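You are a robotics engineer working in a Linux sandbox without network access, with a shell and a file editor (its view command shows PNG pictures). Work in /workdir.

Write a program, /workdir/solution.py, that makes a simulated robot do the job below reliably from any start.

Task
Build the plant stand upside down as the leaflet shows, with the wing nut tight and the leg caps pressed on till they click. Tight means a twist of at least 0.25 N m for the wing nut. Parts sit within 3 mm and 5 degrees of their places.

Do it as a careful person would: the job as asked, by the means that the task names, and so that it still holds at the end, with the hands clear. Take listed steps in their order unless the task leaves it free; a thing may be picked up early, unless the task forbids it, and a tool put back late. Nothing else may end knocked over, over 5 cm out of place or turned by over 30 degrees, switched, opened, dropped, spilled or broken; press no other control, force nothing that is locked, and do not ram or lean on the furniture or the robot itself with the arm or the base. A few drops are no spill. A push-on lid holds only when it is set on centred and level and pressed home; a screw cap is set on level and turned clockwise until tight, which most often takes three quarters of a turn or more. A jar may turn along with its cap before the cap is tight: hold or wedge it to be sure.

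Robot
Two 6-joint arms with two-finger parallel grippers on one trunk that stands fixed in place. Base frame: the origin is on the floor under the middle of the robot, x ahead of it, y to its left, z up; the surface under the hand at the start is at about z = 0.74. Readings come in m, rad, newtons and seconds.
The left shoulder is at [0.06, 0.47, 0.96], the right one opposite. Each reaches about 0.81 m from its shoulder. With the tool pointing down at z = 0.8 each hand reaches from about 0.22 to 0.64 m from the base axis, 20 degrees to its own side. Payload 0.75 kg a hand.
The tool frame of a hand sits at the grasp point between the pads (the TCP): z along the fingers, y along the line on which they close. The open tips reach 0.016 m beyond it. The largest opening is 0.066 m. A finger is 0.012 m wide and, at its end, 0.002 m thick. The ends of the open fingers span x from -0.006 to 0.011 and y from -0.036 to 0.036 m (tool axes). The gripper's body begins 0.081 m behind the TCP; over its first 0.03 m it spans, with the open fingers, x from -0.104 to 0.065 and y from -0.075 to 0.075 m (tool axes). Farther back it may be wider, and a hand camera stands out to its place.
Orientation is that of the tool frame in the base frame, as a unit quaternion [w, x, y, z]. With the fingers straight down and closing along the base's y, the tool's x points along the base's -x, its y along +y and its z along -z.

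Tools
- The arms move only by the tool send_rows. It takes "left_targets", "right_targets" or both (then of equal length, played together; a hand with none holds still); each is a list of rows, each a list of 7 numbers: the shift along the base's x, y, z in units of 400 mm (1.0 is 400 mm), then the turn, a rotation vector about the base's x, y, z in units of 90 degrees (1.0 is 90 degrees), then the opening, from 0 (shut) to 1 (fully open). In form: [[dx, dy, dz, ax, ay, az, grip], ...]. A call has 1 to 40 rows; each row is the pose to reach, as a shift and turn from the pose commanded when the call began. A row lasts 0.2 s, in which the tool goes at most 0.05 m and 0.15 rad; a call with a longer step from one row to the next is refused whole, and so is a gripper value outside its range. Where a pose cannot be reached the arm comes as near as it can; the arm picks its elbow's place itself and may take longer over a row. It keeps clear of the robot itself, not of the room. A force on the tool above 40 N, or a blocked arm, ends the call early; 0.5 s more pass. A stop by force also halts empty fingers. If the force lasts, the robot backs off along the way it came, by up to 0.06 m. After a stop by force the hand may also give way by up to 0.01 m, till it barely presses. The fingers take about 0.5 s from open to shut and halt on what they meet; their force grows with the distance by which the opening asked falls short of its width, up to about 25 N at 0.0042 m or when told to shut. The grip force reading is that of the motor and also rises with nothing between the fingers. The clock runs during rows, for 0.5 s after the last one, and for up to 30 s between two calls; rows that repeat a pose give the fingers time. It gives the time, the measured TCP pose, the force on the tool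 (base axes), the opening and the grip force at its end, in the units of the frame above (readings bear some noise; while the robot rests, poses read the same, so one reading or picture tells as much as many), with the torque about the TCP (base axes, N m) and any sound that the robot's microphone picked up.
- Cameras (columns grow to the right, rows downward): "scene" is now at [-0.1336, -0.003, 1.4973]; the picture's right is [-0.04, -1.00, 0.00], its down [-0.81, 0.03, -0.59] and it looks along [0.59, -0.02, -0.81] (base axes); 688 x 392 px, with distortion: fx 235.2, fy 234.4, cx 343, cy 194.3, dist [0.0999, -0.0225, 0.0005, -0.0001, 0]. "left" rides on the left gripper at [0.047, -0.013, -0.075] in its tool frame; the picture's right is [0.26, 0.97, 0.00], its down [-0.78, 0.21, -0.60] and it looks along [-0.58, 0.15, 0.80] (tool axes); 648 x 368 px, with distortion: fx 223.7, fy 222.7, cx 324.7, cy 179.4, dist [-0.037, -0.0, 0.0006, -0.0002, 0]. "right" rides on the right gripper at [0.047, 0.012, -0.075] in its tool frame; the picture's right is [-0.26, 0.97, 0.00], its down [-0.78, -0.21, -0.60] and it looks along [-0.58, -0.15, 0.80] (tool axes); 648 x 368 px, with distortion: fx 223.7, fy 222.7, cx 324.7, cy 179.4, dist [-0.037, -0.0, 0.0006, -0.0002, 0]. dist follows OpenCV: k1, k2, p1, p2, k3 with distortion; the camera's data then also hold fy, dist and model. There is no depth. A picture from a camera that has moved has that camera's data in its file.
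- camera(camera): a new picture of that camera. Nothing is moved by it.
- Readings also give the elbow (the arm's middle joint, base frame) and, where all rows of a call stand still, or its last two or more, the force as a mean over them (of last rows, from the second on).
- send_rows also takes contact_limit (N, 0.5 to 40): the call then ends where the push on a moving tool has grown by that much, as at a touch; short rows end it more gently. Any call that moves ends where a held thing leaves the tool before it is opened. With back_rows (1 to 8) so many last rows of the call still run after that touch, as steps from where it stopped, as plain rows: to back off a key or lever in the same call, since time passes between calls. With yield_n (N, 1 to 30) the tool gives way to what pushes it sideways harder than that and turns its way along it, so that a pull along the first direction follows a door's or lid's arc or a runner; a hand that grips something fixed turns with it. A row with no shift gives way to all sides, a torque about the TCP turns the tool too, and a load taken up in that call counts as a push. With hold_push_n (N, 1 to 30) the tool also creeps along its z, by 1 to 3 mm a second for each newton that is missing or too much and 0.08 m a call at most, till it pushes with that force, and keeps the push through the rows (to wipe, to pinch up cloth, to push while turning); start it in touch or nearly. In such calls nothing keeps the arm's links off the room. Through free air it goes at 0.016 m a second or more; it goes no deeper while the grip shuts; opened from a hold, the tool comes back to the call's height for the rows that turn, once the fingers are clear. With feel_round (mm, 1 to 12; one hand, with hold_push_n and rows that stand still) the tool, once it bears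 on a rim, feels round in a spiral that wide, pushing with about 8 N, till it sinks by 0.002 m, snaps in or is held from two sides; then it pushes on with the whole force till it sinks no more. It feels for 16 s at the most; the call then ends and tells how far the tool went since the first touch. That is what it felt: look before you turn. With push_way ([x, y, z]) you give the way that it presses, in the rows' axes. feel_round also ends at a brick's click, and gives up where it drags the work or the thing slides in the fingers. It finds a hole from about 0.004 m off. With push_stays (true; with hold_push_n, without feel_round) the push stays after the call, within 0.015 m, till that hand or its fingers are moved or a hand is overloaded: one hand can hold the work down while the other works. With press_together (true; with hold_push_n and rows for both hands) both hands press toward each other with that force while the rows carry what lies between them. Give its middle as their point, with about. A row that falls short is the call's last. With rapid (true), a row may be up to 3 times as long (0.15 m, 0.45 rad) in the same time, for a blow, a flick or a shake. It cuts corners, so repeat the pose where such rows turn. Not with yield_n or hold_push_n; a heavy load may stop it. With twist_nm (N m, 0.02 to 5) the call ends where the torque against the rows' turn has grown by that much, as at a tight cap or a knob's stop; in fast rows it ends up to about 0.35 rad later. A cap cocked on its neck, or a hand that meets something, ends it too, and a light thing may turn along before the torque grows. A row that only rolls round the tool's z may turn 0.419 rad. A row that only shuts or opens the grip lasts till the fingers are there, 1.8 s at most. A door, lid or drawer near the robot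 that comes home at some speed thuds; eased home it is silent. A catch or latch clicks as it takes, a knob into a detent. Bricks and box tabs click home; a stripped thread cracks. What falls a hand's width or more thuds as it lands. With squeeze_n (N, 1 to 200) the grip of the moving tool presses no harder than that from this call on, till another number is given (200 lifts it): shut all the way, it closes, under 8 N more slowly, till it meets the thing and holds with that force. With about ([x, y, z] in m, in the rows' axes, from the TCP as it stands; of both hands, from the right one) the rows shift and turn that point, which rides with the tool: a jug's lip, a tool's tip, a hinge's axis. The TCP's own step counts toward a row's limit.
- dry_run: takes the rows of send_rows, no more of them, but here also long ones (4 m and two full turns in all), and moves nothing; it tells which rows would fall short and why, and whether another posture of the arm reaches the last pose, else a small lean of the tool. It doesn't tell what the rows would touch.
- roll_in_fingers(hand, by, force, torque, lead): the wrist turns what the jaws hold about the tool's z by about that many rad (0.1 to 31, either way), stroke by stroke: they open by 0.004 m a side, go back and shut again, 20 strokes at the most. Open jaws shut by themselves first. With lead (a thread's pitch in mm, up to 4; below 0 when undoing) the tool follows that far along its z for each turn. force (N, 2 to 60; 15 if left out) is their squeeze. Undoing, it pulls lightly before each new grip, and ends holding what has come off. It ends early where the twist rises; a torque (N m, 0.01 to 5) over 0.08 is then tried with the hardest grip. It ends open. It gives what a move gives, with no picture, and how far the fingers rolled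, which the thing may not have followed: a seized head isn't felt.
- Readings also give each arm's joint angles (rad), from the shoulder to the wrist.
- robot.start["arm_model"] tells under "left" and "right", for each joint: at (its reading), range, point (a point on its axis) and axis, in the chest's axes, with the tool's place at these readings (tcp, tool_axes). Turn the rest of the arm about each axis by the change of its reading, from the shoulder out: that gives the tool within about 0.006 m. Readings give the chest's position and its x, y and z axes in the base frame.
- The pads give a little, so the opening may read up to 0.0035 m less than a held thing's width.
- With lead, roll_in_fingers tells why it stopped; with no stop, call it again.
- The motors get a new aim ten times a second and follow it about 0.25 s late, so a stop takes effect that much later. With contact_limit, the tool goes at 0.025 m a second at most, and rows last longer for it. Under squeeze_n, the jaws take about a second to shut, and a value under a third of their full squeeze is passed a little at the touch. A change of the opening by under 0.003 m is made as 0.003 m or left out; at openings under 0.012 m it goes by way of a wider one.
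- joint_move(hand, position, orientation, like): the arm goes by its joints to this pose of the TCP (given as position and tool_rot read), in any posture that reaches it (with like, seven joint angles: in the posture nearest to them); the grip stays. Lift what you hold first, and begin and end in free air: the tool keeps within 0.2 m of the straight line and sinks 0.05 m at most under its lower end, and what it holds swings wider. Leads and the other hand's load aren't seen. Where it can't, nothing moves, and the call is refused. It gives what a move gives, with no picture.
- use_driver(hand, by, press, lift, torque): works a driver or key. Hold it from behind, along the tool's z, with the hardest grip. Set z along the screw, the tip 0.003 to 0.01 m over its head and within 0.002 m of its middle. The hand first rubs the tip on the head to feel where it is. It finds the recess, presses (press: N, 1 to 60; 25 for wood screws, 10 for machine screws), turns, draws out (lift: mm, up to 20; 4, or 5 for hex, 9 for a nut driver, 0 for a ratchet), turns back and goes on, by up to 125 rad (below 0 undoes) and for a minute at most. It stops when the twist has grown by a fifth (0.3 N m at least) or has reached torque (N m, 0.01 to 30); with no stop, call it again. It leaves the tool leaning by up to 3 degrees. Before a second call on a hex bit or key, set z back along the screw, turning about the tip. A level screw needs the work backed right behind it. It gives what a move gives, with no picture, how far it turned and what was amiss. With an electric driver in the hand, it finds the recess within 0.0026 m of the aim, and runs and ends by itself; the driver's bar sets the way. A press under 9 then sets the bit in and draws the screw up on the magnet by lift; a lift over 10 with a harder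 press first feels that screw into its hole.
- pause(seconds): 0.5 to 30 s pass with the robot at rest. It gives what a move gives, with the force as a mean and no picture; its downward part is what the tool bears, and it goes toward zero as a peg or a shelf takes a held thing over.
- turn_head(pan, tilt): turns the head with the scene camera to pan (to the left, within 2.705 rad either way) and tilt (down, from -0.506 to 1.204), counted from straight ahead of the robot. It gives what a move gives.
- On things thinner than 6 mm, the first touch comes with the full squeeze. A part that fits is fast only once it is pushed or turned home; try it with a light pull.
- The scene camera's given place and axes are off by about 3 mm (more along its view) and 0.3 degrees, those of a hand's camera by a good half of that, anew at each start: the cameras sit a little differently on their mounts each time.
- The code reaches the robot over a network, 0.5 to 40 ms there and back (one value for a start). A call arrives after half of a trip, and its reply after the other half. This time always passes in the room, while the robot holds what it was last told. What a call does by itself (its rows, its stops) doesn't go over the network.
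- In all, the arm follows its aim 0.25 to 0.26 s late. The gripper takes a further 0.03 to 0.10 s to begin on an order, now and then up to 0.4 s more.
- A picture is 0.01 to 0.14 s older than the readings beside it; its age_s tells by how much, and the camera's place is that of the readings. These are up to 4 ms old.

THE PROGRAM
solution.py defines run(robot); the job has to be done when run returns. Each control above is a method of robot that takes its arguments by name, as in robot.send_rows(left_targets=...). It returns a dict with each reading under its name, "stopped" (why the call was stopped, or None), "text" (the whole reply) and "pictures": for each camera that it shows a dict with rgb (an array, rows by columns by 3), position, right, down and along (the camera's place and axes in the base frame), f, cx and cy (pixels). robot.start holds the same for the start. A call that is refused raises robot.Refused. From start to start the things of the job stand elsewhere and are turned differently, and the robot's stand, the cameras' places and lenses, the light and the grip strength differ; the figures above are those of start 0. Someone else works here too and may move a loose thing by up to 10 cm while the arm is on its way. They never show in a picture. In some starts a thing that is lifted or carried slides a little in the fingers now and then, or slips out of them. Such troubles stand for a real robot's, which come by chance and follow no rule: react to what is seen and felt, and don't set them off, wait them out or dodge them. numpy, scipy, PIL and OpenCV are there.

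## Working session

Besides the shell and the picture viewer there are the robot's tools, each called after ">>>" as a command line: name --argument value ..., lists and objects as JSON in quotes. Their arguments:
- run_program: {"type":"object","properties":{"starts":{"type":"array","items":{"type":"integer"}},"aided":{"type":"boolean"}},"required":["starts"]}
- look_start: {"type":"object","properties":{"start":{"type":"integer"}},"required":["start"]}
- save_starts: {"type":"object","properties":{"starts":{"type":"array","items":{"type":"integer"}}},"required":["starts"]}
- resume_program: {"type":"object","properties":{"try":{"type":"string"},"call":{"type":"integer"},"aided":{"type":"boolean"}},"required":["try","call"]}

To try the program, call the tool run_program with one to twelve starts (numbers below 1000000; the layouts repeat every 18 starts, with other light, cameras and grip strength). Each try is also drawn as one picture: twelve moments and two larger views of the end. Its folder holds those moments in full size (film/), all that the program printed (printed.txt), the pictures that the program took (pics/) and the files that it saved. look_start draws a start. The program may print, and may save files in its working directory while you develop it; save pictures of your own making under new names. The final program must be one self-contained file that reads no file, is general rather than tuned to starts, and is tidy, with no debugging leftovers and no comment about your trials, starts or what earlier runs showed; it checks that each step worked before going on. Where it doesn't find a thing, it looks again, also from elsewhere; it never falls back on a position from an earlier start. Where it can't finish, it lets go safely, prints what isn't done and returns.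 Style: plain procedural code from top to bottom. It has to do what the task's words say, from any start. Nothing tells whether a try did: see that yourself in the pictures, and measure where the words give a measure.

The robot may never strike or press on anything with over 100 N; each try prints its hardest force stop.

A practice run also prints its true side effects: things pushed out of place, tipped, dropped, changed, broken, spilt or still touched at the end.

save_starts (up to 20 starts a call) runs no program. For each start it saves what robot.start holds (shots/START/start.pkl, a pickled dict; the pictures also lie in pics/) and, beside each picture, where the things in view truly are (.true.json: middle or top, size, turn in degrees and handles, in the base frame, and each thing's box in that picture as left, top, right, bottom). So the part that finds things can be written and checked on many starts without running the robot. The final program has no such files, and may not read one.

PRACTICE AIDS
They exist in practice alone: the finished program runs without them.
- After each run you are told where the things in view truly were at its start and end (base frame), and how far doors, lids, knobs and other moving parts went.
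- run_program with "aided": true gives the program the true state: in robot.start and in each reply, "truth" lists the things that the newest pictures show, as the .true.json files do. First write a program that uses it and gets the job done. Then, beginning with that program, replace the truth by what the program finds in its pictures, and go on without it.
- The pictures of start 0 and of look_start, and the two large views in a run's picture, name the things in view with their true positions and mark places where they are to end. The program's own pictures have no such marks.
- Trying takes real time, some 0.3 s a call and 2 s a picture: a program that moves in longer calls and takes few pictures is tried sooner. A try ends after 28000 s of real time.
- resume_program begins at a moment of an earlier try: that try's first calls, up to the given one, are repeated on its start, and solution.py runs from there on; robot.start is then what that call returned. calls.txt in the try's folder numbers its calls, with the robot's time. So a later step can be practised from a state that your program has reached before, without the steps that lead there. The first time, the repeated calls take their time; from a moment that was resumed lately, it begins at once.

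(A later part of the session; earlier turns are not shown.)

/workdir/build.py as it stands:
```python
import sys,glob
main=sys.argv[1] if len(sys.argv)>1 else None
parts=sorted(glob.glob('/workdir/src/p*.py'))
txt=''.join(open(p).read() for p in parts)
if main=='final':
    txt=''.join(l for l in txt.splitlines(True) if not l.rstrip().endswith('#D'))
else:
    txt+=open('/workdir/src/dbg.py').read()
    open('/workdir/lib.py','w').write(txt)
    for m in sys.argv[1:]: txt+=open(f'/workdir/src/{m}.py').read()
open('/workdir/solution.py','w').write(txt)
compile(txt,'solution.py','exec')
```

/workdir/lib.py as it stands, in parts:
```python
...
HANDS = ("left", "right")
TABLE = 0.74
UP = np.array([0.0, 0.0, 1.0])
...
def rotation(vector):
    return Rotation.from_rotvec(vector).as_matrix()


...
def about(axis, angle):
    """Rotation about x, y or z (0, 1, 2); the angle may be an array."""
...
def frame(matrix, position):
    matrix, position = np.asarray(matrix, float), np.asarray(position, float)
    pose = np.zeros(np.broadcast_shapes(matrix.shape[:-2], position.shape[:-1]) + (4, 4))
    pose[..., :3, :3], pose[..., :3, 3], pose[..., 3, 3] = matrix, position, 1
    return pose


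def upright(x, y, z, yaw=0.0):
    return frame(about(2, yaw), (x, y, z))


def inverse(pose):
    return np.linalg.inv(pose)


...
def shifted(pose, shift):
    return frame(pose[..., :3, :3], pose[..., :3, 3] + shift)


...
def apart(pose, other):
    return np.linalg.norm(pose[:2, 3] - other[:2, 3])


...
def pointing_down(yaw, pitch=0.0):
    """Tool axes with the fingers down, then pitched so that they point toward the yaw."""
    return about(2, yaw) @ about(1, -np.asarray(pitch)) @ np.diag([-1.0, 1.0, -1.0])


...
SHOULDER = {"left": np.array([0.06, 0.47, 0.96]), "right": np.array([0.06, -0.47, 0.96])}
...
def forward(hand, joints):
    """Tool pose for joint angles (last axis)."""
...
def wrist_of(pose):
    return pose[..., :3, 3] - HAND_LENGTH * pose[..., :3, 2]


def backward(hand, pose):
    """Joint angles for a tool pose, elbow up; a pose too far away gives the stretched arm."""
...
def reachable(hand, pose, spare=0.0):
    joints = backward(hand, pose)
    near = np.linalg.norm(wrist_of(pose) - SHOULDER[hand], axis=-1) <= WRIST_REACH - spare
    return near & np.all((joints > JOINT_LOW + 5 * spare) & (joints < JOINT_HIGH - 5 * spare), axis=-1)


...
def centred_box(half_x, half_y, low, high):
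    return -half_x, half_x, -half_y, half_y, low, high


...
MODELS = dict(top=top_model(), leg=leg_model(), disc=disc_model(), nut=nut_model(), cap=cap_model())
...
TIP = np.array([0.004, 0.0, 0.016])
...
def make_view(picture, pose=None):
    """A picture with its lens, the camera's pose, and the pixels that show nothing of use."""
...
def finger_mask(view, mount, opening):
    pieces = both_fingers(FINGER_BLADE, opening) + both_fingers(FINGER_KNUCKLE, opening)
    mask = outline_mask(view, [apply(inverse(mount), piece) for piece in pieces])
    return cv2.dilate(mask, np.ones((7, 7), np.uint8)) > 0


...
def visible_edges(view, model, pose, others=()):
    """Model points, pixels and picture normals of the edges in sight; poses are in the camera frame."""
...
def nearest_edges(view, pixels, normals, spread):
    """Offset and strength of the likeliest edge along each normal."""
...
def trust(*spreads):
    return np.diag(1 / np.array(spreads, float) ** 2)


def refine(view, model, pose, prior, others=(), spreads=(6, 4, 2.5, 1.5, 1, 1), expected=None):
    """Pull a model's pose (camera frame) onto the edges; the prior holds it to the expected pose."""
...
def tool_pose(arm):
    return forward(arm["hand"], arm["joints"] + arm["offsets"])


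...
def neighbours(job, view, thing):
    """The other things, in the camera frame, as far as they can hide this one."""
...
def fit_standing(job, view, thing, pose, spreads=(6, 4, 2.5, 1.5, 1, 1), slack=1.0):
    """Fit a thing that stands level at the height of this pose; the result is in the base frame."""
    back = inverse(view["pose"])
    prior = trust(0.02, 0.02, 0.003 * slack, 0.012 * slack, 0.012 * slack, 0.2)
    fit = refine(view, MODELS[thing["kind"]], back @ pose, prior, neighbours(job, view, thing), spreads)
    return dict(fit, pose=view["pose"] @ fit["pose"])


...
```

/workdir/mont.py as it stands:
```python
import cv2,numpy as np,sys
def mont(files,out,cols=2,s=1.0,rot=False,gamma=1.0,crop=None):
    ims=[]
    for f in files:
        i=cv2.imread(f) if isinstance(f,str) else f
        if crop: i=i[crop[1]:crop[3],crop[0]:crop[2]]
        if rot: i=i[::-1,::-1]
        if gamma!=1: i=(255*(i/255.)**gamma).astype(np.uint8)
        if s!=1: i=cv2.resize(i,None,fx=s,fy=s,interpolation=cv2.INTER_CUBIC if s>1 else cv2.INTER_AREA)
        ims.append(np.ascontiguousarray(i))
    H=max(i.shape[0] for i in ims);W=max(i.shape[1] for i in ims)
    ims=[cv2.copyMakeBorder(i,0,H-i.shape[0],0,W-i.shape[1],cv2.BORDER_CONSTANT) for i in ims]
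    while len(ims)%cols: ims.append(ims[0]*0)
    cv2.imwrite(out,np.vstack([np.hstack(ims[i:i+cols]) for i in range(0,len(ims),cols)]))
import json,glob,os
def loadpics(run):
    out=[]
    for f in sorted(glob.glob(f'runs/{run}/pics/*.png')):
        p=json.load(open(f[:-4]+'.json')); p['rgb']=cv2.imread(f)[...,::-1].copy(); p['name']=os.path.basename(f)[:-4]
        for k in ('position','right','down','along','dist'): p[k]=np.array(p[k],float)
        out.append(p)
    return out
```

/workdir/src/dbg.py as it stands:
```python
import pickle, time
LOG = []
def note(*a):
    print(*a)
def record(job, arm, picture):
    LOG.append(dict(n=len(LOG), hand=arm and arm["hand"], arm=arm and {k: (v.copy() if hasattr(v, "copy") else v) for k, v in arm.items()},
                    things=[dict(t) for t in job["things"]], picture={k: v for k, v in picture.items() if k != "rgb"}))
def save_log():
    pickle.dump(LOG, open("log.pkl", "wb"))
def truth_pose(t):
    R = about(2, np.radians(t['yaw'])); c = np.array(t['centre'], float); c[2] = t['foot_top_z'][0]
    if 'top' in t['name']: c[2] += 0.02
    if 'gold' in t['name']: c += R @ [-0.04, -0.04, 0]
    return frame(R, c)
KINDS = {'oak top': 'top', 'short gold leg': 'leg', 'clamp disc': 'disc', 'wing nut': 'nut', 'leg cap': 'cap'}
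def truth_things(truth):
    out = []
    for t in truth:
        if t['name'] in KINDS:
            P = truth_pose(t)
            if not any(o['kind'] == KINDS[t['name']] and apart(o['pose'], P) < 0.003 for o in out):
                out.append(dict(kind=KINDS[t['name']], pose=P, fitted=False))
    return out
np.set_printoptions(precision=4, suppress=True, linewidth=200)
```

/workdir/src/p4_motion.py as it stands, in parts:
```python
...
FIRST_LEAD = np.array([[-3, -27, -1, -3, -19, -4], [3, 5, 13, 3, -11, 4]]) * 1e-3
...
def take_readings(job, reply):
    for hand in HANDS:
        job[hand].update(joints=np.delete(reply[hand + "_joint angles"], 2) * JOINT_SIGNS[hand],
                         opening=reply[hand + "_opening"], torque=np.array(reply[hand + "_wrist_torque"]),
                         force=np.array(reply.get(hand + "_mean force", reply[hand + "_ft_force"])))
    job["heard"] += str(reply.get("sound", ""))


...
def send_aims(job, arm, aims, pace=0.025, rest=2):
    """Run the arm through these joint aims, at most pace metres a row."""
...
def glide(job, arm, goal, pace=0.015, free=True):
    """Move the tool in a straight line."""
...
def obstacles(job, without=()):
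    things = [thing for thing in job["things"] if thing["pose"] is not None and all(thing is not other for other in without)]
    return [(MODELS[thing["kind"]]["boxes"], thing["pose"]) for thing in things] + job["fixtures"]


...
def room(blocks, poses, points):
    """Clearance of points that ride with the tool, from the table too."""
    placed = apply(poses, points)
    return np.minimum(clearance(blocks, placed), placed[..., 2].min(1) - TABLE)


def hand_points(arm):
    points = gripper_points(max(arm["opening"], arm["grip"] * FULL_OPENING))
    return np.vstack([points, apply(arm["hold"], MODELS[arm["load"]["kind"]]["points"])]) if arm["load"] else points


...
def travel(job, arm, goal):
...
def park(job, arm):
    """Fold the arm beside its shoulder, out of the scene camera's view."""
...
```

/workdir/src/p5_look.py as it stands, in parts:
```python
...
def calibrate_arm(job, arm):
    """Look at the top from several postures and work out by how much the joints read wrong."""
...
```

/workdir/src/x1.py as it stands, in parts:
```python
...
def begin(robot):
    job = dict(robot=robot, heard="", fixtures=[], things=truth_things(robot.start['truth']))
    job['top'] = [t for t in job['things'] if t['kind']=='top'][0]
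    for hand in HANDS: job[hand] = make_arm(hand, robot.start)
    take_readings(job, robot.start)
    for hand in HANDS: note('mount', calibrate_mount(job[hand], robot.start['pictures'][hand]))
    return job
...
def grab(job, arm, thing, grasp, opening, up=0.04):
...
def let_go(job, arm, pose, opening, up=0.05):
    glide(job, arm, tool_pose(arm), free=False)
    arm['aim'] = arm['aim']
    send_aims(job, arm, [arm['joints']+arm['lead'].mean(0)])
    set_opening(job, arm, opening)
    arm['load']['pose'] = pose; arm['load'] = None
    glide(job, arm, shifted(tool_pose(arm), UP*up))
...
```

View /workdir/runs/009_start6/film.png

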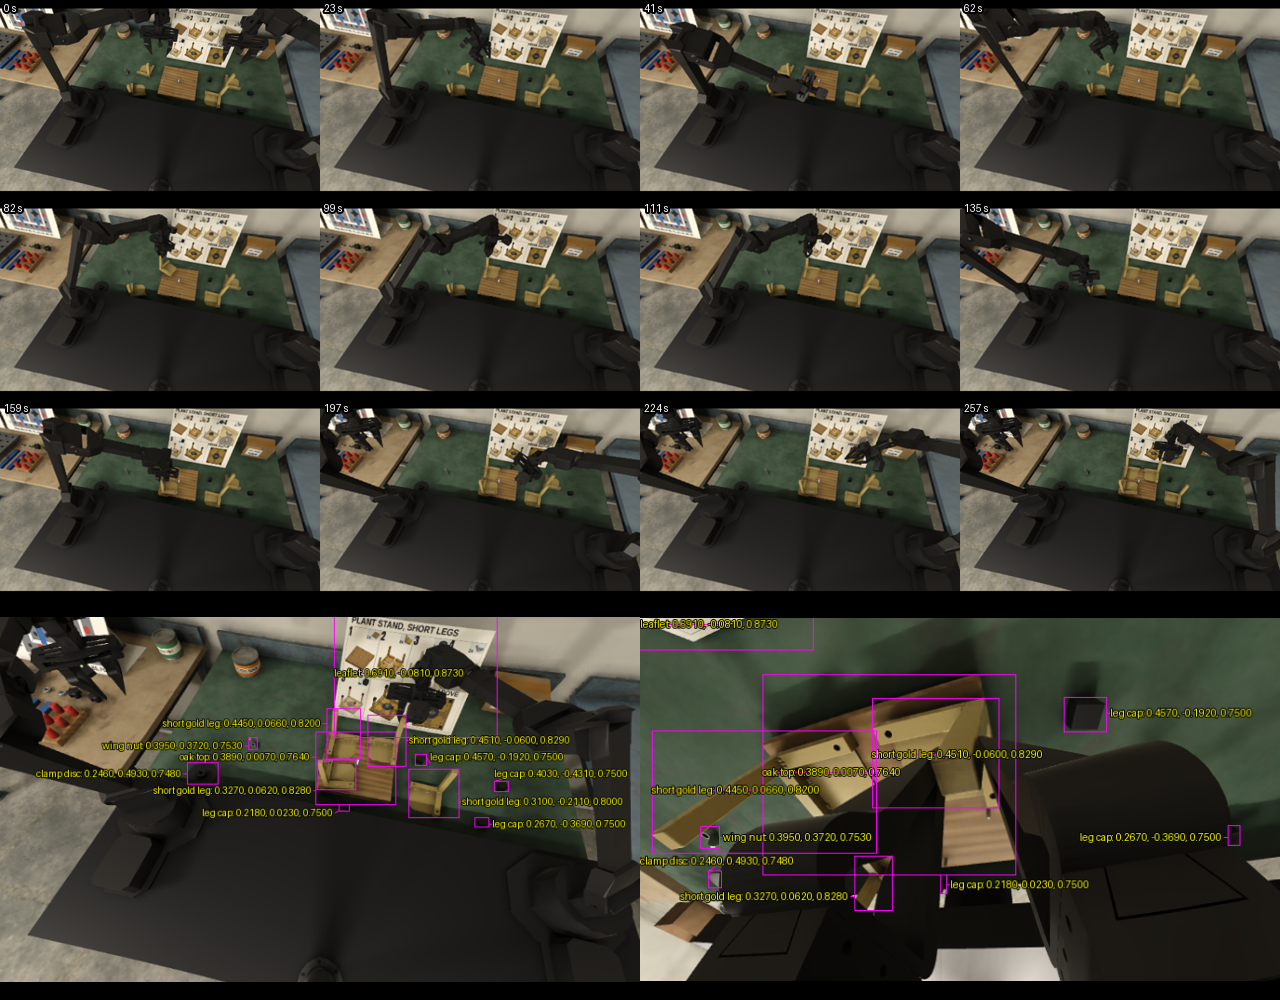

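```bash
cd /workdir && python - <<'E'
from lib import *
L=pickle.load(open('runs/009_start6/log.pkl','rb'))
for e in L:
    a=e['arm']; h=a['hand']
    d=forward(h,a['aim'])[:3,3]-forward(h,a['joints'])[:3,3]
    print(e['n'],h[0],a['joints'].round(2),((a['aim']-a['joints'])*1000).round(),(d*1000).round(),a['force'].round(1),round(np.linalg.norm(wrist_of(forward(h,a['aim']))-SHOULDER[h]),3),a['load'] is not None)
E
sed -n 20,45p runs/009_start6/calls.txt
```

```text
0 l [-0.93  0.76  0.88  0.    1.51  0.01] [ -6.  15. -29.  17.   8.  -2.] [ 3. -3.  1.] [-4.9  7.2 -1.7] 0.574 False
1 l [-0.49  0.27  1.76 -0.82  0.93 -2.75] [ 10. -26.  29. -60. -27.  57.] [1. 0. 9.] [ 4.8 -2.7 -0.7] 0.424 False
2 l [-1.5   0.23  2.02  0.94  0.85 -2.49] [  5. -12.  -1. -10. -20.   2.] [-1. -3.  4.] [ 0.3 -4.9 -1.3] 0.372 False
3 l [-1.28  0.37  1.82  0.93  0.73  1.22] [  2.   6.  13.  67. -28. -70.] [ 3. -3. -2.] [-1.3  4.6  0.3] 0.413 False
4 l [-0.95 -0.05  2.18  0.1   0.3   2.7 ] [ 11. -17.  29. -55. -64.  55.] [1. 0. 5.] [ 2.4 -4.2 -0.3] 0.325 False
5 l [-0.62  0.34  1.69 -0.04  1.1  -2.  ] [  6.  15.  12. -19. -24.   9.] [ -1.  -0. -10.] [ 0.6 -0.7  1.8] 0.442 False
6 l [-0.62  0.35  1.66  0.    1.14 -2.03] [ -0.  16.  -3. -17. -16.  11.] [ 1. -4. -6.] [-3.8  3.2 -0.6] 0.451 False
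7 l [-0.62  0.41  1.71 -0.    1.03 -2.03] [  7. -17. -14. -26.  -8.  19.] [ 6. -6. 11.] [-1.4  0.8 -2.1] 0.444 True
8 l [-0.62  0.38  1.67 -0.01  1.12 -2.03] [  7. -35. -14. -22. -13.  19.] [ 8. -6. 19.] [ 0.5  0.1 -9.6] 0.451 True
9 l [-0.7   0.98  0.54 -0.05  1.69  0.95] [ -7. -30.  28.  16. -39.   2.] [ 3. -4.  9.] [-7.8  6.5 -7.9] 0.595 True
10 l [-0.7   0.98  0.52 -0.06  1.69  0.93] [ -7. -83.  43.  16. -43.  -6.] [ 3. -4. 35.] [ 9.4 -7.4 -6.1] 0.596 True
11 l [-0.7   0.94  0.62 -0.03  1.63  0.93] [ -9. -86.  31.  21. -36. -10.] [ 4. -4. 40.] [ 13.3 -11.5  -5.1] 0.59 True
12 l [-0.69  0.94  0.62 -0.02  1.64  0.94] [ -6. -93.  25.  21. -31.  -6.] [ 5. -3. 45.] [ 7.4 -7.  -8. ] 0.59 True
13 l [-0.7   0.94  0.61 -0.01  1.65  0.93] [-10. -99.  31.  17. -38.  -6.] [ 3. -6. 47.] [ 2.6 -1.8 -9.9] 0.591 True
14 l [-0.7   0.94  0.59 -0.01  1.66  0.92] [ -10. -100.   46.   20.  -52.   -4.] [ 3. -5. 43.] [  1.7  -0.8 -10.3] 0.591 True
15 l [-0.7   0.94  0.65  0.    1.61  0.92] [ -11. -101.   31.   20.  -32.   -3.] [ 3. -5. 48.] [ 17.4 -13.9  -6.3] 0.588 True
16 l [-0.71  0.94  0.65  0.01  1.61  0.92] [ -12. -102.   26.   18.  -29.   -1.] [ 2. -6. 50.] [ 9.8 -8.  -9.8] 0.588 True
17 l [-0.71  0.94  0.64  0.01  1.63  0.92] [ -11. -105.   35.   19.  -40.   -7.] [ 3. -6. 49.] [  3.3  -3.  -10. ] 0.589 True
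18 l [-0.71  0.94  0.64  0.01  1.63  0.92] [ -11. -102.   34.   19.  -41.  -11.] [ 3. -6. 48.] [ 7.8 -6.4 -8.8] 0.589 True
19 l [-0.7   0.92  0.7  -0.    1.57  0.92] [-11. -26.  24.  14. -27.  -5.] [-1. -4.  8.] [ 8.2 -6.6  6. ] 0.585 True
20 l [-0.7   0.92  0.72 -0.    1.56  0.92] [-11. -12.  30.  14. -39.  -5.] [-1. -4. -2.] [ 6.  -4.3  9.9] 0.583 True
21 l [-0.7   0.9   0.47 -0.01  1.77  0.92] [ -8. -41.  81.  21. -61.  -6.] [ 0. -1. -1.] [-7.8  6.6 -2.1] 0.597 False
22 l [-0.83 -0.25  2.46  0.02  0.92 -1.08] [  3.  43.  -4.  -7. -16.   8.] [ 0. -1. -9.] [ 0.3 -0.3  1.8] 0.258 False
23 l [-0.81 -0.15  2.33 -0.02  0.96 -1.04] [  2.  36. -15.  -1.  -7.   4.] [ 3. -3. -6.] [-2.4  2.  -0.9] 0.297 False
24 l [-0.81 -0.06  2.4  -0.    0.81 -1.05] [ -1.  37. -15.  -4.  -9.   1.] [ 2. -4. -6.] [-1.4  2.4  0. ] 0.277 True
25 l [-0.82 -0.11  2.37 -0.    0.91 -1.05] [  1.  -5. -15.  -4. -10.   5.] [ 5. -6.  5.] [  0.3   0.4 -10.2] 0.287 True
26 l [-0.98  0.38  1.63  0.02  1.18 -0.93] [ -7.  18. -22. -13. -12.  -1.] [  0. -10.  -2.] [-3.6 12.9  0.8] 0.462 True
27 l [-1.01  0.34  1.67  0.04  1.11 -1.02] [-18. -17. -14. -13. -19.  -8.] [ -4. -13.  12.] [3.3 3.9 0.2] 0.451 True
28 l [-0.97  0.28  1.76 -0.01  0.96 -0.93] [-17.  -2. -14. -36. -29. -10.] [ -5. -16.   6.] [ 2.1 12.1  7.4] 0.432 True
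29 l [-0.97  0.25  1.83 -0.08  0.9  -0.93] [-22. -15. -12. -41. -24.  15.] [ -8. -17.  12.] [5.4 8.8 2. ] 0.417 True
30 l [-0.96  0.24  1.86 -0.19  0.82 -0.82] [  1. -20.  -3.  -9. -14.   7.] [ 2. -4. 11.] [ 2.2 -3.1 -6.1] 0.41 True
31 l [-0.95  0.27  1.88 -0.18  0.77 -0.74] [ 5. 12. -4.  3. -8. -6.] [ 4. -0. -4.] [-0.8 -0.8  0.6] 0.405 True
32 l [-0.97  0.29  1.83 -0.08  0.84 -0.86] [ -3.  11. -21.  -4.   4.   6.] [ 2. -6.  1.] [-3.1  4.6 -5.4] 0.42 True
33 l [-1.04  0.34  1.69  0.07  1.07 -1.02] [  5.  10. -19.  -0.  10. -17.] [ 4. -2.  1.] [-2.4  1.5 -6.6] 0.448 True
34 l [-1.04  0.34  1.69  0.07  1.08 -1.04] [ 15.  10. -16.  13.  10. -27.] [9. 2. 0.] [-3.8 -1.4 -4.9] 0.448 True
35 l [-1.05  0.35  1.66  0.11  1.11 -1.09] [  6.  17. -19.  14.  16. -31.] [ 5.  1. -2.] [-3.3 -0.6 -4.2] 0.453 True
36 l [-1.08  0.38  1.66  0.2   1.11 -1.17] [ 11.  26. -11.  -1.   9. -14.] [ 4.  3. -9.] [-0.2 -2.7  3.5] 0.453 True
37 l [-1.08  0.38  1.66  0.2   1.11 -1.18] [ 6. 36. -3. -5. -9. -8.] [  1.   1. -15.] [-3.3  2.6 15.7] 0.451 True
38 l [-1.07  0.31  1.59  0.2   1.25 -1.18] [  4. -18. -17.  -7.   4.   9.] [ 2. -3. 12.] [-0.3 -0.1 -2.9] 0.468 False
39 r [ 0.95  0.83  0.74 -0.    1.59 -0.01] [ 10.   8. -16. -12.  -2.   6.] [-1.  4.  0.] [-5.8 -9.1 -1.8] 0.585 False
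40 r [ 0.96 -0.01  2.1  -0.02  0.32 -2.76] [ -4. -21.  27.  51. -60. -61.] [-1.  1.  7.] [ 3.4  4.2 -0.4] 0.345 False
41 r [ 1.29  0.38  1.82 -0.86  0.68 -1.28] [  7.  11.   4. -63. -20.  72.] [ 0.  5. -2.] [-1.3 -5.   0.4] 0.417 False
42 r [ 1.52  0.28  1.94 -1.04  0.83  2.62] [ -1. -24.   2.  12. -11.  -5.] [-2.  1.  8.] [ 0.2  5.  -1.6] 0.389 False
43 r [0.51 0.3  1.72 0.84 0.9  2.77] [ -8. -35.  29.  50. -29. -52.] [ 1. -1. 12.] [ 5.7  3.1 -0.5] 0.433 False
44 r [0.45 0.29 1.75 0.06 1.07 0.43] [ 0. 16. -2. -8. -1.  5.] [ 0. -1. -6.] [0.4 0.8 1.6] 0.431 False
45 r [0.45 0.3  1.74 0.01 1.09 0.49] [  2.  18. -18.  -9.   8.  10.] [ 3.  1. -2.] [-4.8 -2.2 -0.3] 0.437 False
46 r [0.45 0.36 1.79 0.01 0.98 0.48] [ 1. 17. -1. -6. -2.  6.] [-1. -1. -7.] [0.9 0.4 3.6] 0.423 True
47 r [0.45 0.35 1.76 0.01 1.06 0.48] [  1. -45. -12.  -6.  -2.   6.] [ 7.  3. 22.] [ -0.1  -0.3 -10.4] 0.433 True
48 r [ 0.73  1.    0.51 -0.02  1.69 -2.45] [  7. -72. 108.  10. -96.  -5.] [-1.  7.  9.] [ -9.5 -11.8  -6.5] 0.592 True
49 r [ 0.72  0.99  0.55  0.    1.64 -2.47] [  10. -154.  117.   24. -103.   -5.] [-2. 12. 54.] [14.7  7.3 -4.6] 0.589 True
50 r [ 0.72  0.92  0.7   0.01  1.53 -2.47] [  20. -155.   89.   29.  -85.    2.] [-7. 17. 63.] [23.8 12.2 -1. ] 0.58 True
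20 65.1 s send_rows
21 65.2 s camera
22 66.3 s send_rows
23 66.4 s camera
24 67.9 s send_rows
25 69.7 s send_rows
26 71.0 s send_rows
27 72.1 s send_rows
28 73.3 s send_rows
29 74.8 s send_rows
30 74.8 s camera
31 76.4 s send_rows
32 76.4 s camera
33 81.9 s send_rows
34 85.6 s send_rows
35 85.6 s camera
36 87.4 s send_rows
37 87.4 s camera
38 88.6 s send_rows
39 88.6 s camera
40 89.8 s send_rows
41 89.8 s camera
42 91.0 s send_rows
43 91.0 s camera
44 92.2 s send_rows
45 92.2 s camera
```

```bash
cd /workdir && cat > off.py <<'E'
from lib import *
from mont import mont, loadpics
import glob, json
def mm(x): return (np.array(x)*1000).round(1)
def load(run):
    L=pickle.load(open(f'runs/{run}/log.pkl','rb'))
    F=[f for f in sorted(glob.glob(f'runs/{run}/pics/*.png'),key=lambda f:int(f.split('/')[-1].split('_')[0])) if not f.split('/')[-1].startswith('000_')]
    if len(F)!=len(L): print('count',len(F),len(L))
    for e,f in zip(L,F): e['file']=f
    return L
def restore(e):
    p=dict(e['picture']); p['rgb']=cv2.imread(e['file'])[...,::-1].copy()
    job=dict(things=e['things'],fixtures=[],left=dict(load=None),right=dict(load=None))
    job['top']=next((t for t in e['things'] if t['kind']=='top'),None)
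    if e['arm'] is None:
        v=make_view(p); v['rgb']=p['rgb']; return job,None,v
    arm=dict(e['arm']); job[arm['hand']]=arm
    if arm['load']: arm['load']=min([t for t in e['things'] if t['kind']==arm['load']['kind'] and t['pose'] is not None],key=lambda t:np.abs(t['pose']-arm['load']['pose']).sum())
    v=make_view(p,tool_pose(arm)@arm['mount']); v['blind']=finger_mask(v,arm['mount'],arm['opening']); v['rgb']=p['rgb']
    return job,arm,v
def draw(v,items,s=2,gamma=0.7):
    im=cv2.resize((255*(v['rgb'][...,::-1]/255.)**gamma).astype(np.uint8),None,fx=s,fy=s,interpolation=cv2.INTER_CUBIC)
    for model,pose,others in items:
        P,uv,n=visible_edges(v,model,pose,others)
        if len(P)==0: continue
        o,st=nearest_edges(v,uv,n,1)
        for p,a,b in zip(uv,o,st):
            cv2.circle(im,(int((p[0]+.5)*s*16-8),int((p[1]+.5)*s*16-8)),14,(0,255,0) if abs(a)<1 and b>0.06 else (0,0,255),-1,cv2.LINE_AA,4)
    return im
E
cat > t12.py <<'E'
from off import *
L=load('009_start6'); ims=[]
for n in (14,15,17,18,19,20,21):
    job,arm,v=restore(L[n]); back=inverse(v['pose']); it=[]
    top=job['top']; ft=fit_standing(job,v,top,top['pose']); it.append((MODELS['top'],back@ft['pose'],neighbours(job,v,top)))
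    if arm['load']:
        f=refine(v,MODELS['leg'],inverse(arm['mount'])@arm['hold'],trust(0.004,0.004,0.004,0.05,0.05,0.05)); P=v['pose']@f['pose']
    else:
        leg=min([t for t in job['things'] if t['kind']=='leg'],key=lambda t:apart(t['pose'],top['pose'])); f=fit_standing(job,v,leg,leg['pose']); P=f['pose']
    it.append((MODELS['leg'],back@P,()))
    sd=lambda f:mm(np.sqrt(np.diag(np.linalg.inv(f['weight']))))
    print(n,'top',mm(ft['pose'][:3,3]),mm(ft['pose'][:2,2]),sd(ft),'leg',mm(P[:3,3]),sd(f),'tool z',mm(tool_pose(arm)[2,3]))
    ims.append(draw(v,it)[:500,250:1150])
mont([ims[i] for i in (3,4,5,6)],'v/a.png',2)
E
python t12.py
```

```text
14 top [392.7   8.4 759.6] [2.1 0.8] [0.1 0.1 0.3 2.8 2.4 1.1] leg [489.4 104.3 783.4] [0.1 0.1 0.4 2.  2.1 1.4] tool z 898.6
15 top [392.2   7.8 759.8] [4.  1.8] [0.1 0.1 0.3 2.8 2.  1. ] leg [489.4 105.2 769.6] [0.1 0.1 0.4 2.  2.1 1.5] tool z 884.1
17 top [391.6   8.4 759.7] [ 4.1 -0.9] [0.1 0.1 0.2 2.3 2.1 0.9] leg [488.  106.3 773.5] [0.1 0.1 0.3 1.8 2.4 1.5] tool z 889.2
18 top [392.2   8.2 760.1] [1.2 0.4] [0.1 0.1 0.2 2.3 2.3 1. ] leg [488.5 105.4 775.8] [0.1 0.1 0.4 2.  1.8 1.5] tool z 890.3
19 top [392.1   9.4 759.3] [3.5 1.2] [0.1 0.1 0.2 2.4 1.9 1. ] leg [488.9 107.1 762.7] [0.1 0.1 0.4 2.3 1.8 1.5] tool z 877.2
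20 top [392.4   9.4 759.9] [1.5 0.8] [0.1 0.1 0.2 2.3 1.9 1. ] leg [489.1 107.  762.9] [0.1 0.1 0.4 2.  2.2 1.5] tool z 877.8
21 top [391.1   9.4 759.8] [2.1 0.2] [0.1 0.1 0.2 2.8 3.3 1.2] leg [487.4 107.6 761.4] [0.1 0.1 0.4 1.3 1.4 1.6] tool z 960.0
```

View /workdir/v/a.png

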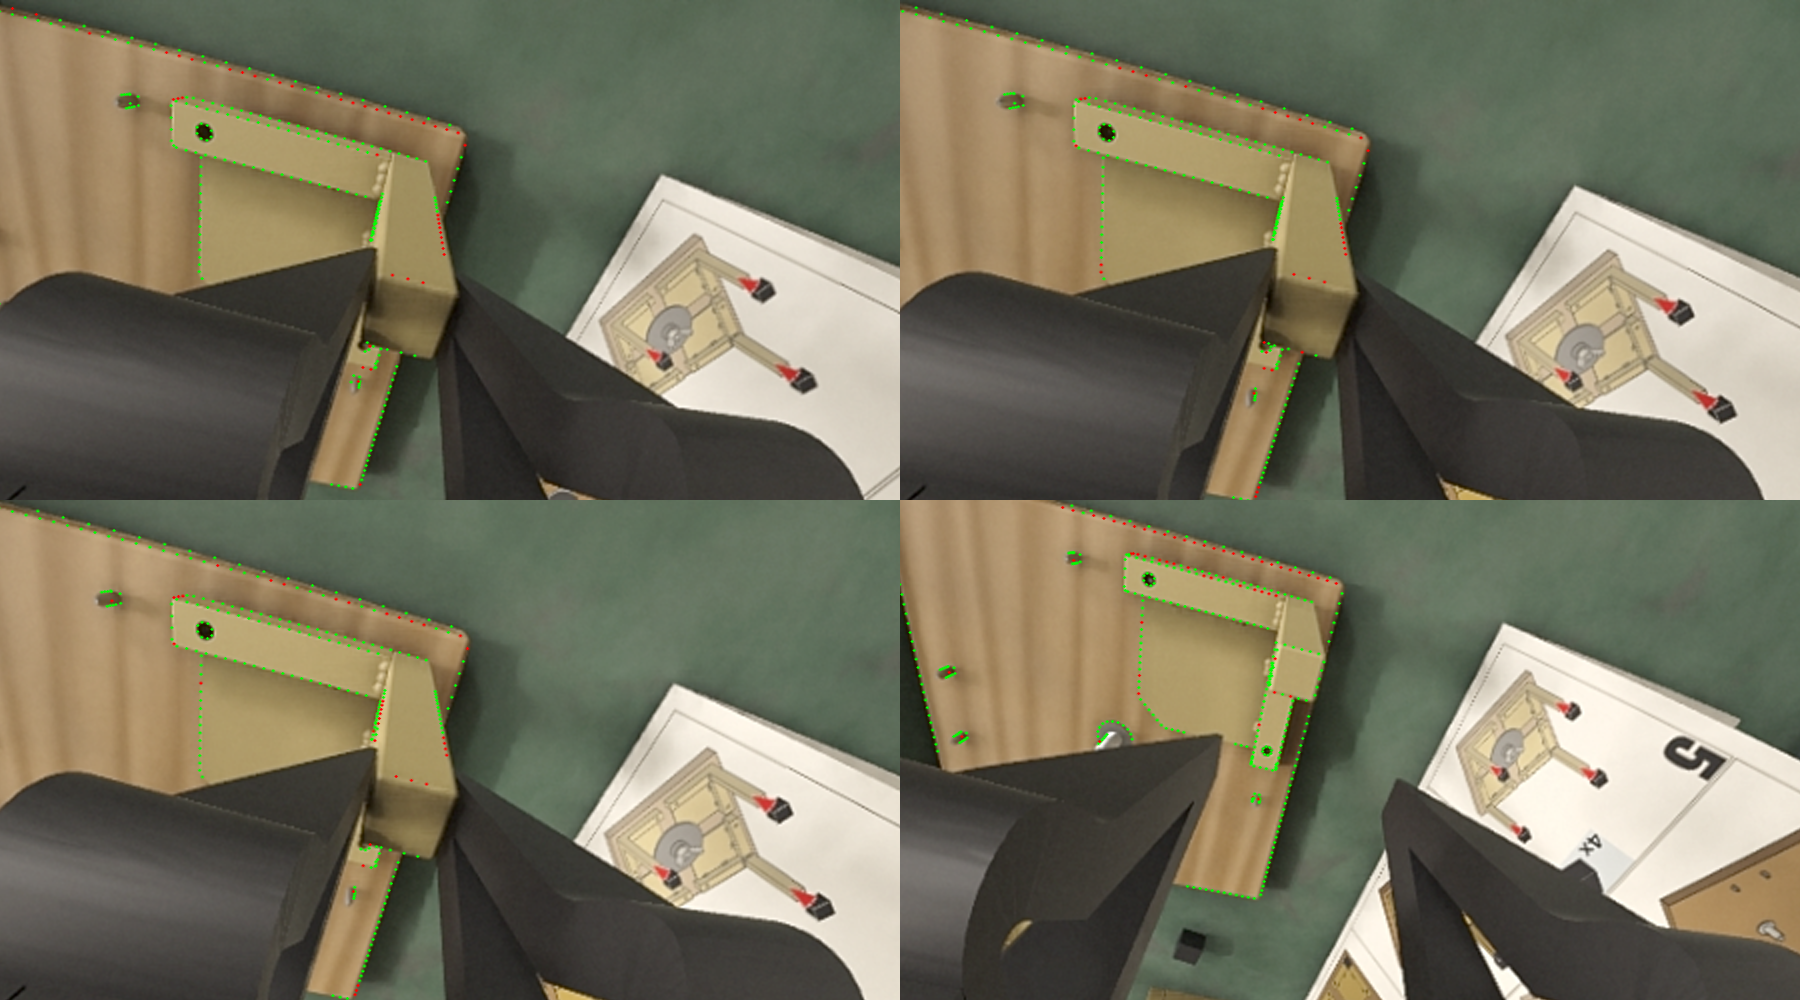

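```bash
cd /workdir/src && cat > x2.py <<'E'
def sync(job, arm):
    P = forward(arm['hand'], arm['joints'])
    r = job['robot'].joint_move(hand=arm['hand'], position=P[:3,3].tolist(), orientation=np.roll(Rotation.from_matrix(P[:3,:3]).as_quat(),1).tolist())
    arm['aim'] = arm['joints'].copy(); take_readings(job, r)
def survey_leads(job, arm, n, data, rng):
    hand = arm['hand']; done = 0
    while done < n:
        sg = 1 if hand=='left' else -1
        R = pointing_down(rng.uniform(-3.1,3.1), rng.uniform(0,0.6) * (rng.random()<0.6)) @ about(2, rng.uniform(-3,3))
        if arm['load']: R = about(2, rng.uniform(-3,3)) @ inverse(arm['hold'])[:3,:3] @ rotation(rng.normal(size=3)*0.12)
        P = frame(R, [rng.uniform(0.25,0.6), sg*rng.uniform(-0.05,0.5), rng.uniform(0.82,1.05)])
        if not reachable(hand, P, 0.004) or room(obstacles(job,[arm['load']]), P[None], hand_points(arm))[0] < 0.049: continue
        if rng.random() > (np.linalg.norm(wrist_of(P)-SHOULDER[hand])/0.59)**3: continue
        try: travel(job, arm, P)
        except Setback as e: note(e); continue
        q = backward(hand, P) + np.array([0,-0.06 if arm['load'] else 0,0,0,0,0])
        s = rng.choice([-1,1], 6); d = np.array([0.02,0.07,0.05,0.03,0.04,0.04])
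        for k in (1,-1):
            send_aims(job, arm, [q - k*s*d - np.array([0,0.0,0,0,0,0])], 0.02); before = arm['joints']
            send_aims(job, arm, [q], 0.02, rest=3)
            data.append(dict(hand=hand, aim=q, joints=arm['joints'], before=before, s=k*s, F=arm['force'], T=arm['torque'], hold=arm['hold'] if arm['load'] else None))
        done += 1
def run(robot):
    job = begin(robot); data = []; rng = np.random.default_rng(int(job['top']['pose'][0,3]*1000))
    leaf = [t for t in robot.start['truth'] if t['name']=='leaflet'][0]
    job['fixtures'] = [([centred_box(0.21,0.1,0,0.27)], upright(*leaf['centre'][:2], TABLE, np.radians(leaf['yaw'])))]
    try:
        for hand in HANDS: sync(job, job[hand]); park(job, job[hand])
        for hand in HANDS:
            arm = job[hand]; calibrate_arm(job, arm)
            survey_leads(job, arm, 14, data, rng)
            leg = min([t for t in job['things'] if t['kind']=='leg'], key=lambda t: np.linalg.norm(t['pose'][:3,3]-SHOULDER[hand]))
            for yaw in (1,2):
                R = pointing_down(yaw*np.pi/2); g = frame(R, np.array([0,0,0.098]) - R @ TIP)
                if reachable(hand, leg['pose'] @ g, 0.02): break
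            grab(job, arm, leg, g, 0.04); spot = tool_pose(arm)
            arm['lead'][:,1] -= 0.03
            glide(job, arm, shifted(spot, UP*0.05))
            survey_leads(job, arm, 12, data, rng)
            travel(job, arm, shifted(leg['pose'] @ inverse(arm['hold']), UP*0.04)); glide(job, arm, shifted(leg['pose'] @ inverse(arm['hold']), -UP*0.01), free=False)
            let_go(job, arm, leg['pose'], 0.04); arm['lead'] = FIRST_LEAD.copy()
            park(job, arm)
    finally:
        save_log(); pickle.dump(data, open('leads.pkl','wb'))
E
cd .. && sed -i 's|    note("way", hand.*#D|    if best[0] < 0: note("way", hand, round(best[0], 4), height, side.round(2), timing)  #D|' src/p4_motion.py && python build.py x1 x2
```

```text
(no output)
```

>>> run_program --starts '[5,16,11]' --aided true

```text
start 5: the program crashed; ended at 430 s after 182 calls; force stops 0; side effects: stand leg1 is still touched; picture: runs/010_start5/film.png
truly, at the start (base frame, m): oak top middle [0.41, 0.075, 0.764], turned -90.0 degrees; short gold leg middle [0.34, 0.26, 0.8], turned -87.0 degrees; short gold leg middle [0.335, -0.165, 0.8], turned -16.0 degrees; short gold leg middle [0.491, -0.155, 0.8], turned 92.0 degrees; short gold leg middle [0.515, 0.294, 0.8], turned 113.0 degrees; clamp disc middle [0.365, 0.561, 0.748], turned -106.0 degrees; leg cap middle [0.558, -0.327, 0.75], turned 116.0 degrees; leg cap middle [0.37, -0.303, 0.75], turned 82.0 degrees; leg cap middle [0.33, -0.259, 0.75], turned -170.0 degrees; leg cap middle [0.315, -0.394, 0.75], turned 27.0 degrees; wing nut middle [0.247, 0.464, 0.753], turned -98.0 degrees; leaflet middle [0.703, 0.037, 0.873], turned -91.0 degrees
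truly, at the end (base frame, m): oak top middle [0.41, 0.075, 0.764], turned -90.0 degrees; short gold leg middle [0.418, 0.122, 0.858], turned 140.0 degrees; short gold leg middle [0.335, -0.165, 0.8], turned -16.0 degrees; short gold leg middle [0.491, -0.155, 0.8], turned 92.0 degrees; short gold leg middle [0.545, 0.362, 0.8], turned 116.0 degrees; clamp disc middle [0.365, 0.561, 0.748], turned -106.0 degrees; leg cap middle [0.558, -0.327, 0.75], turned 116.0 degrees; leg cap middle [0.37, -0.303, 0.75], turned 82.0 degrees; leg cap middle [0.33, -0.259, 0.75], turned -170.0 degrees; leg cap middle [0.315, -0.394, 0.75], turned 27.0 degrees; wing nut middle [0.247, 0.464, 0.753], turned -98.0 degrees; leaflet middle [0.703, 0.037, 0.873], turned -91.0 degrees
mount True
mount True
calib [-0.82  0.57  1.17  0.    1.4   0.03] 202 0.96
  offsets [  2.  -3.   3. -14. -15. -38.] [ 1.7  1.   0.   0.   0.  -1.4] 0.7
calib [-1.47  0.16  2.11  1.    0.87 -2.69] 259 0.86
  offsets [  4.  -4.   0. -15. -11. -33.] [ 1.4  1.   0.   0.   0.  -4.9] 0.9
calib [-0.32  0.15  1.94 -0.9   0.9  -2.66] 220 0.95
  offsets [  3.  -5.   2. -15. -10. -33.] [ 0.9  0.9  0.   0.   0.  -4.8] 0.9
calib [-0.4   0.26  2.14 -1.18  0.7   1.2 ] 200 0.85
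  offsets [  3.  -5.   4. -14. -12. -33.] [ 0.6  0.7  0.   0.   0.  -5.4] 1.0
calib [-0.84 -0.18  2.31 -0.02  0.26  2.78] 251 0.93
  offsets [  3.  -6.   6. -15. -12. -33.] [ 0.4  0.7  0.   0.   0.  -5.8] 1.1
  look leg 176 0.81 [ 0.2  0.5  1.2  2.7 17.6 -1.5]
  at grasp [ 0.6  0.5  0.7 -2.4  3.8 -0.6]
  shut 0.0157 [ 0.4  0.7  0.7 -3.5  2.9  0.7]
  held 138 0.85 [-0.7  0.1  1.4 13.9 30.1  1. ]
  held 137 0.85 [-0.3 -0.  -0.1 -0.3  0.6  5.5]
TEXT stops so far: 1
TEXT stopped in row 4 (left hand): the arm was blocked; the commanded pose is now the measured one
STOPPED stopped in row 4 (left hand): the arm was blocked; the commanded pose is now the measured one
Traceback (most recent call last):
  File "solution.py", line 995, in run
    travel(job, arm, shifted(leg['pose'] @ inverse(arm['hold']), UP*0.04)); glide(job, arm, shifted(leg['pose'] @ inverse(arm['hold']), -UP*0.01), free=False)
    ~~~~~~^^^^^^^^^^^^^^^^^^^^^^^^^^^^^^^^^^^^^^^^^^^^^^^^^^^^^^^^^^^^^^^^
  File "solution.py", line 711, in travel
    follow(job, arm, kept[1:] + [track[-1]], 0.025 if arm["load"] else 0.04)
    ~~~~~~^^^^^^^^^^^^^^^^^^^^^^^^^^^^^^^^^^^^^^^^^^^^^^^^^^^^^^^^^^^^^^^^^^
  File "solution.py", line 567, in follow
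    send_aims(job, arm, aims, pace)
    ~~~~~~~~~^^^^^^^^^^^^^^^^^^^^^^
  File "solution.py", line 553, in send_aims
    raise Setback("the arm was stopped: " + str(reply["stopped"]))
<run_path>.Setback: the arm was stopped: stopped in row 4 (left hand): the arm was blocked; the commanded pose is now the measured one

start 16: the program ran to its end; ended at 853 s after 372 calls; force stops 0; side effects: none; picture: runs/010_start16/film.png
truly, at the start (base frame, m): oak top middle [0.381, 0.032, 0.764], turned -87.0 degrees; short gold leg middle [0.596, 0.369, 0.8], turned -86.0 degrees; short gold leg middle [0.559, -0.315, 0.8], turned 86.0 degrees; short gold leg middle [0.554, -0.198, 0.8], turned 1.0 degrees; short gold leg middle [0.444, 0.284, 0.8], turned -76.0 degrees; clamp disc middle [0.396, 0.436, 0.748], turned 14.0 degrees; leg cap middle [0.364, -0.472, 0.75], turned -112.0 degrees; leg cap middle [0.457, -0.348, 0.75], turned -23.0 degrees; leg cap middle [0.266, -0.195, 0.75], turned 168.0 degrees; leg cap middle [0.599, -0.409, 0.75], turned -5.0 degrees; wing nut middle [0.305, 0.295, 0.753], turned 48.0 degrees; leaflet middle [0.739, 0.077, 0.873], turned -85.0 degrees
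truly, at the end (base frame, m): oak top middle [0.381, 0.032, 0.764], turned -87.0 degrees; short gold leg middle [0.596, 0.369, 0.8], turned -86.0 degrees; short gold leg middle [0.559, -0.315, 0.8], turned 86.0 degrees; short gold leg middle [0.558, -0.201, 0.8], turned 1.0 degrees; short gold leg middle [0.444, 0.283, 0.8], turned -76.0 degrees; clamp disc middle [0.396, 0.436, 0.748], turned 14.0 degrees; leg cap middle [0.364, -0.472, 0.75], turned -112.0 degrees; leg cap middle [0.457, -0.348, 0.75], turned -23.0 degrees; leg cap middle [0.266, -0.195, 0.75], turned 168.0 degrees; leg cap middle [0.599, -0.409, 0.75], turned -5.0 degrees; wing nut middle [0.305, 0.295, 0.753], turned 48.0 degrees
mount True
mount True
calib [-0.92  0.65  1.06  0.    1.44  0.02] 197 0.91
  offsets [-8.  3. -4. 48. 12. 14.] [-3.2  0.6  0.   0.   0.   0.5] 2.4
calib [-0.44  0.2   1.9  -0.91  0.88 -2.68] 233 0.95
  offsets [-12.   3.  -3.  51.  16.   4.] [-3.8 -0.3  0.   0.   0.   8.1] 2.6
calib [-1.53  0.2   2.06  1.    0.85 -2.65] 265 0.89
  offsets [-12.  -1.   2.  50.  14.   1.] [-4.2 -1.3  0.   0.   0.  11. ] 2.5
calib [-0.36  0.22  1.98 -0.96  0.87  2.58] 234 0.84
  offsets [-12.  -4.   5.  51.  13.  -0.] [-4.8 -1.5  0.   0.   0.  10.8] 2.6
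calib [-1.48  0.22  1.91  0.93  0.89  2.61] 265 0.93
  offsets [-12.  -5.   6.  50.  12.  -1.] [-4.8 -1.7  0.   0.   0.  11.4] 2.5
  look leg 175 0.81 [-3.5 -3.9  1.5  0.5 20.4 16.4]
  look leg 190 0.83 [-0.7 -0.4  0.9  0.2 12.7 -3. ]
  at grasp [ 0.5 -0.5 -1.1 -6.8  1.8  4.9]
  shut 0.0159 [-0.   0.7 -0.2 -7.4 -1.3  4.8]
  held 148 0.92 [-0.2  0.6  1.9 12.4 15.3  2.2]
  held 154 0.93 [-0.8  0.2 -0.9 -3.3  3.8 -0.7]
calib [ 0.98  0.52  1.32  0.01  1.05 -0.03] 195 0.85
  offsets [ -0.  -4.   1.  33. -18.  96.] [-1.4  1.   0.   0.   0.  -0.2] 1.7
calib [ 1.    0.05  2.06  0.02  0.28 -2.78] 265 0.89
  offsets [ -2.  -6.   4.  35. -19.  87.] [-1.1  1.3  0.   0.   0.   5.6] 1.7
calib [ 0.54  0.24  2.    1.01  0.78 -0.99] 263 0.95
  offsets [ -4.  -5.   2.  39. -20.  82.] [-1.6  1.5  0.   0.   0.   7.5] 2.0
calib [ 1.52  0.32  1.86 -0.96  0.84  2.53] 263 0.87
  offsets [ -5.  -7.   7.  42. -20.  76.] [-0.6  0.8  0.   0.   0.   9.4] 2.1
calib [0.57 0.34 1.67 0.85 0.89 2.8 ] 232 0.97
  offsets [ -5.  -6.   6.  42. -20.  78.] [-0.8  0.7  0.   0.   0.   8. ] 2.1
  look leg 235 0.85 [ 1.6  4.4  2.  -3.  -0.9  6.1]
  look leg 214 0.81 [ -0.6   0.7   1.3  -2.4 -15.8  -4. ]
  at grasp [ 0.8  0.   0.4 -3.3 -0.3  0.4]
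  shut 0.0155 [ 0.2 -0.3 -0.6 -0.6 -3.8  1.1]
  held 130 0.78 [ 0.3 -0.1  0.1  2.8 -2.3  4.1]
  held 147 0.89 [ 0.1  0.1  0.1  1.3 -0.8 -3.9]

start 11: the program crashed; ended at 403 s after 164 calls; force stops 0; side effects: stand leg1 is still touched; stand leg1 does not stay where it was left; picture: runs/010_start11/film.png
truly, at the start (base frame, m): oak top middle [0.479, -0.01, 0.764], turned -91.0 degrees; short gold leg middle [0.362, 0.199, 0.8], turned 156.0 degrees; short gold leg middle [0.394, -0.225, 0.8], turned -24.0 degrees; short gold leg middle [0.36, -0.536, 0.8], turned 121.0 degrees; short gold leg middle [0.508, 0.251, 0.8], turned -171.0 degrees; clamp disc middle [0.42, 0.442, 0.748], turned -140.0 degrees; leg cap middle [0.612, -0.435, 0.75], turned 177.0 degrees; leg cap middle [0.644, -0.245, 0.75], turned 8.0 degrees; leg cap middle [0.399, -0.431, 0.75], turned -63.0 degrees; leg cap middle [0.296, -0.398, 0.75], turned 114.0 degrees; wing nut middle [0.627, 0.336, 0.753], turned -31.0 degrees; leaflet middle [0.75, 0.003, 0.873], turned -85.0 degrees
truly, at the end (base frame, m): oak top middle [0.479, -0.01, 0.764], turned -91.0 degrees; short gold leg middle [0.489, 0.101, 0.875], turned -100.0 degrees; short gold leg middle [0.394, -0.225, 0.8], turned -24.0 degrees; short gold leg middle [0.36, -0.536, 0.8], turned 121.0 degrees; short gold leg middle [0.508, 0.251, 0.8], turned -171.0 degrees; clamp disc middle [0.42, 0.442, 0.748], turned -140.0 degrees; leg cap middle [0.612, -0.435, 0.75], turned 177.0 degrees; leg cap middle [0.644, -0.245, 0.75], turned 8.0 degrees; leg cap middle [0.399, -0.431, 0.75], turned -63.0 degrees; leg cap middle [0.296, -0.398, 0.75], turned 114.0 degrees; wing nut middle [0.627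, 0.336, 0.753], turned -31.0 degrees; leaflet middle [0.75, 0.003, 0.873], turned -85.0 degrees
mount True
mount True
calib [-0.83  0.67  1.07 -0.01  1.15  0.03] 195 0.88
  offsets [ -5.   2.   1.  25. -25.   8.] [-0.3  2.6  0.   0.   0.  -4.5] 1.2
calib [-0.96  0.15  1.99  0.27  0.27 -2.69] 251 0.82
  offsets [ -7.  -5.  15.  26. -30.  -4.] [-0.3  1.2  0.   0.   0.   4.4] 1.3
calib [-0.56  0.54  1.53 -0.88  0.76 -2.47] 196 0.89
  offsets [ -9.  -5.  15.  29. -28. -12.] [-0.9  0.3  0.   0.   0.   8.3] 1.4
calib [-0.42  0.33  1.85 -0.97  0.79  0.91] 241 0.87
  offsets [ -8.  -9.  19.  28. -30.  -9.] [-1.7 -0.2  0.   0.   0.   6.5] 1.8
calib [-0.85  0.16  1.9  -0.01  0.33  2.76] 265 0.96
  offsets [ -9.  -8.  18.  29. -29.  -8.] [-1.7  0.2  0.   0.   0.   5.1] 1.7
  look leg 188 0.9 [ 0.9 -3.2 -0.5  0.4 -3.1 -5. ]
  look leg 209 0.94 [-0.8  0.2  0.2  1.  -1.3 -0.9]
  at grasp [ 0.4  0.5 -0.6  4.8 -0.8 -3.4]
  shut 0.0156 [ 1.   0.1 -0.1  5.2  1.9 -3.9]
  held 155 0.94 [  0.9  -0.1  -1.7  -3.7 -12.6   1.6]
  held 155 0.95 [-0.3  0.1 -0.3 -0.9  1.8  1.9]
TEXT stops so far: 1
TEXT stopped in row 4 (left hand): the arm was blocked; the commanded pose is now the measured one
STOPPED stopped in row 4 (left hand): the arm was blocked; the commanded pose is now the measured one
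Traceback (most recent call last):
  File "solution.py", line 994, in run
    survey_leads(job, arm, 12, data, rng)
    ~~~~~~~~~~~~^^^^^^^^^^^^^^^^^^^^^^^^^
  File "solution.py", line 974, in survey_leads
    send_aims(job, arm, [q - k*s*d - np.array([0,0.0,0,0,0,0])], 0.02); before = arm['joints']
    ~~~~~~~~~^^^^^^^^^^^^^^^^^^^^^^^^^^^^^^^^^^^^^^^^^^^^^^^^^^^^^^^^^
  File "solution.py", line 553, in send_aims
    raise Setback("the arm was stopped: " + str(reply["stopped"]))
<run_path>.Setback: the arm was stopped: stopped in row 4 (left hand): the arm was blocked; the commanded pose is now the measured one
```

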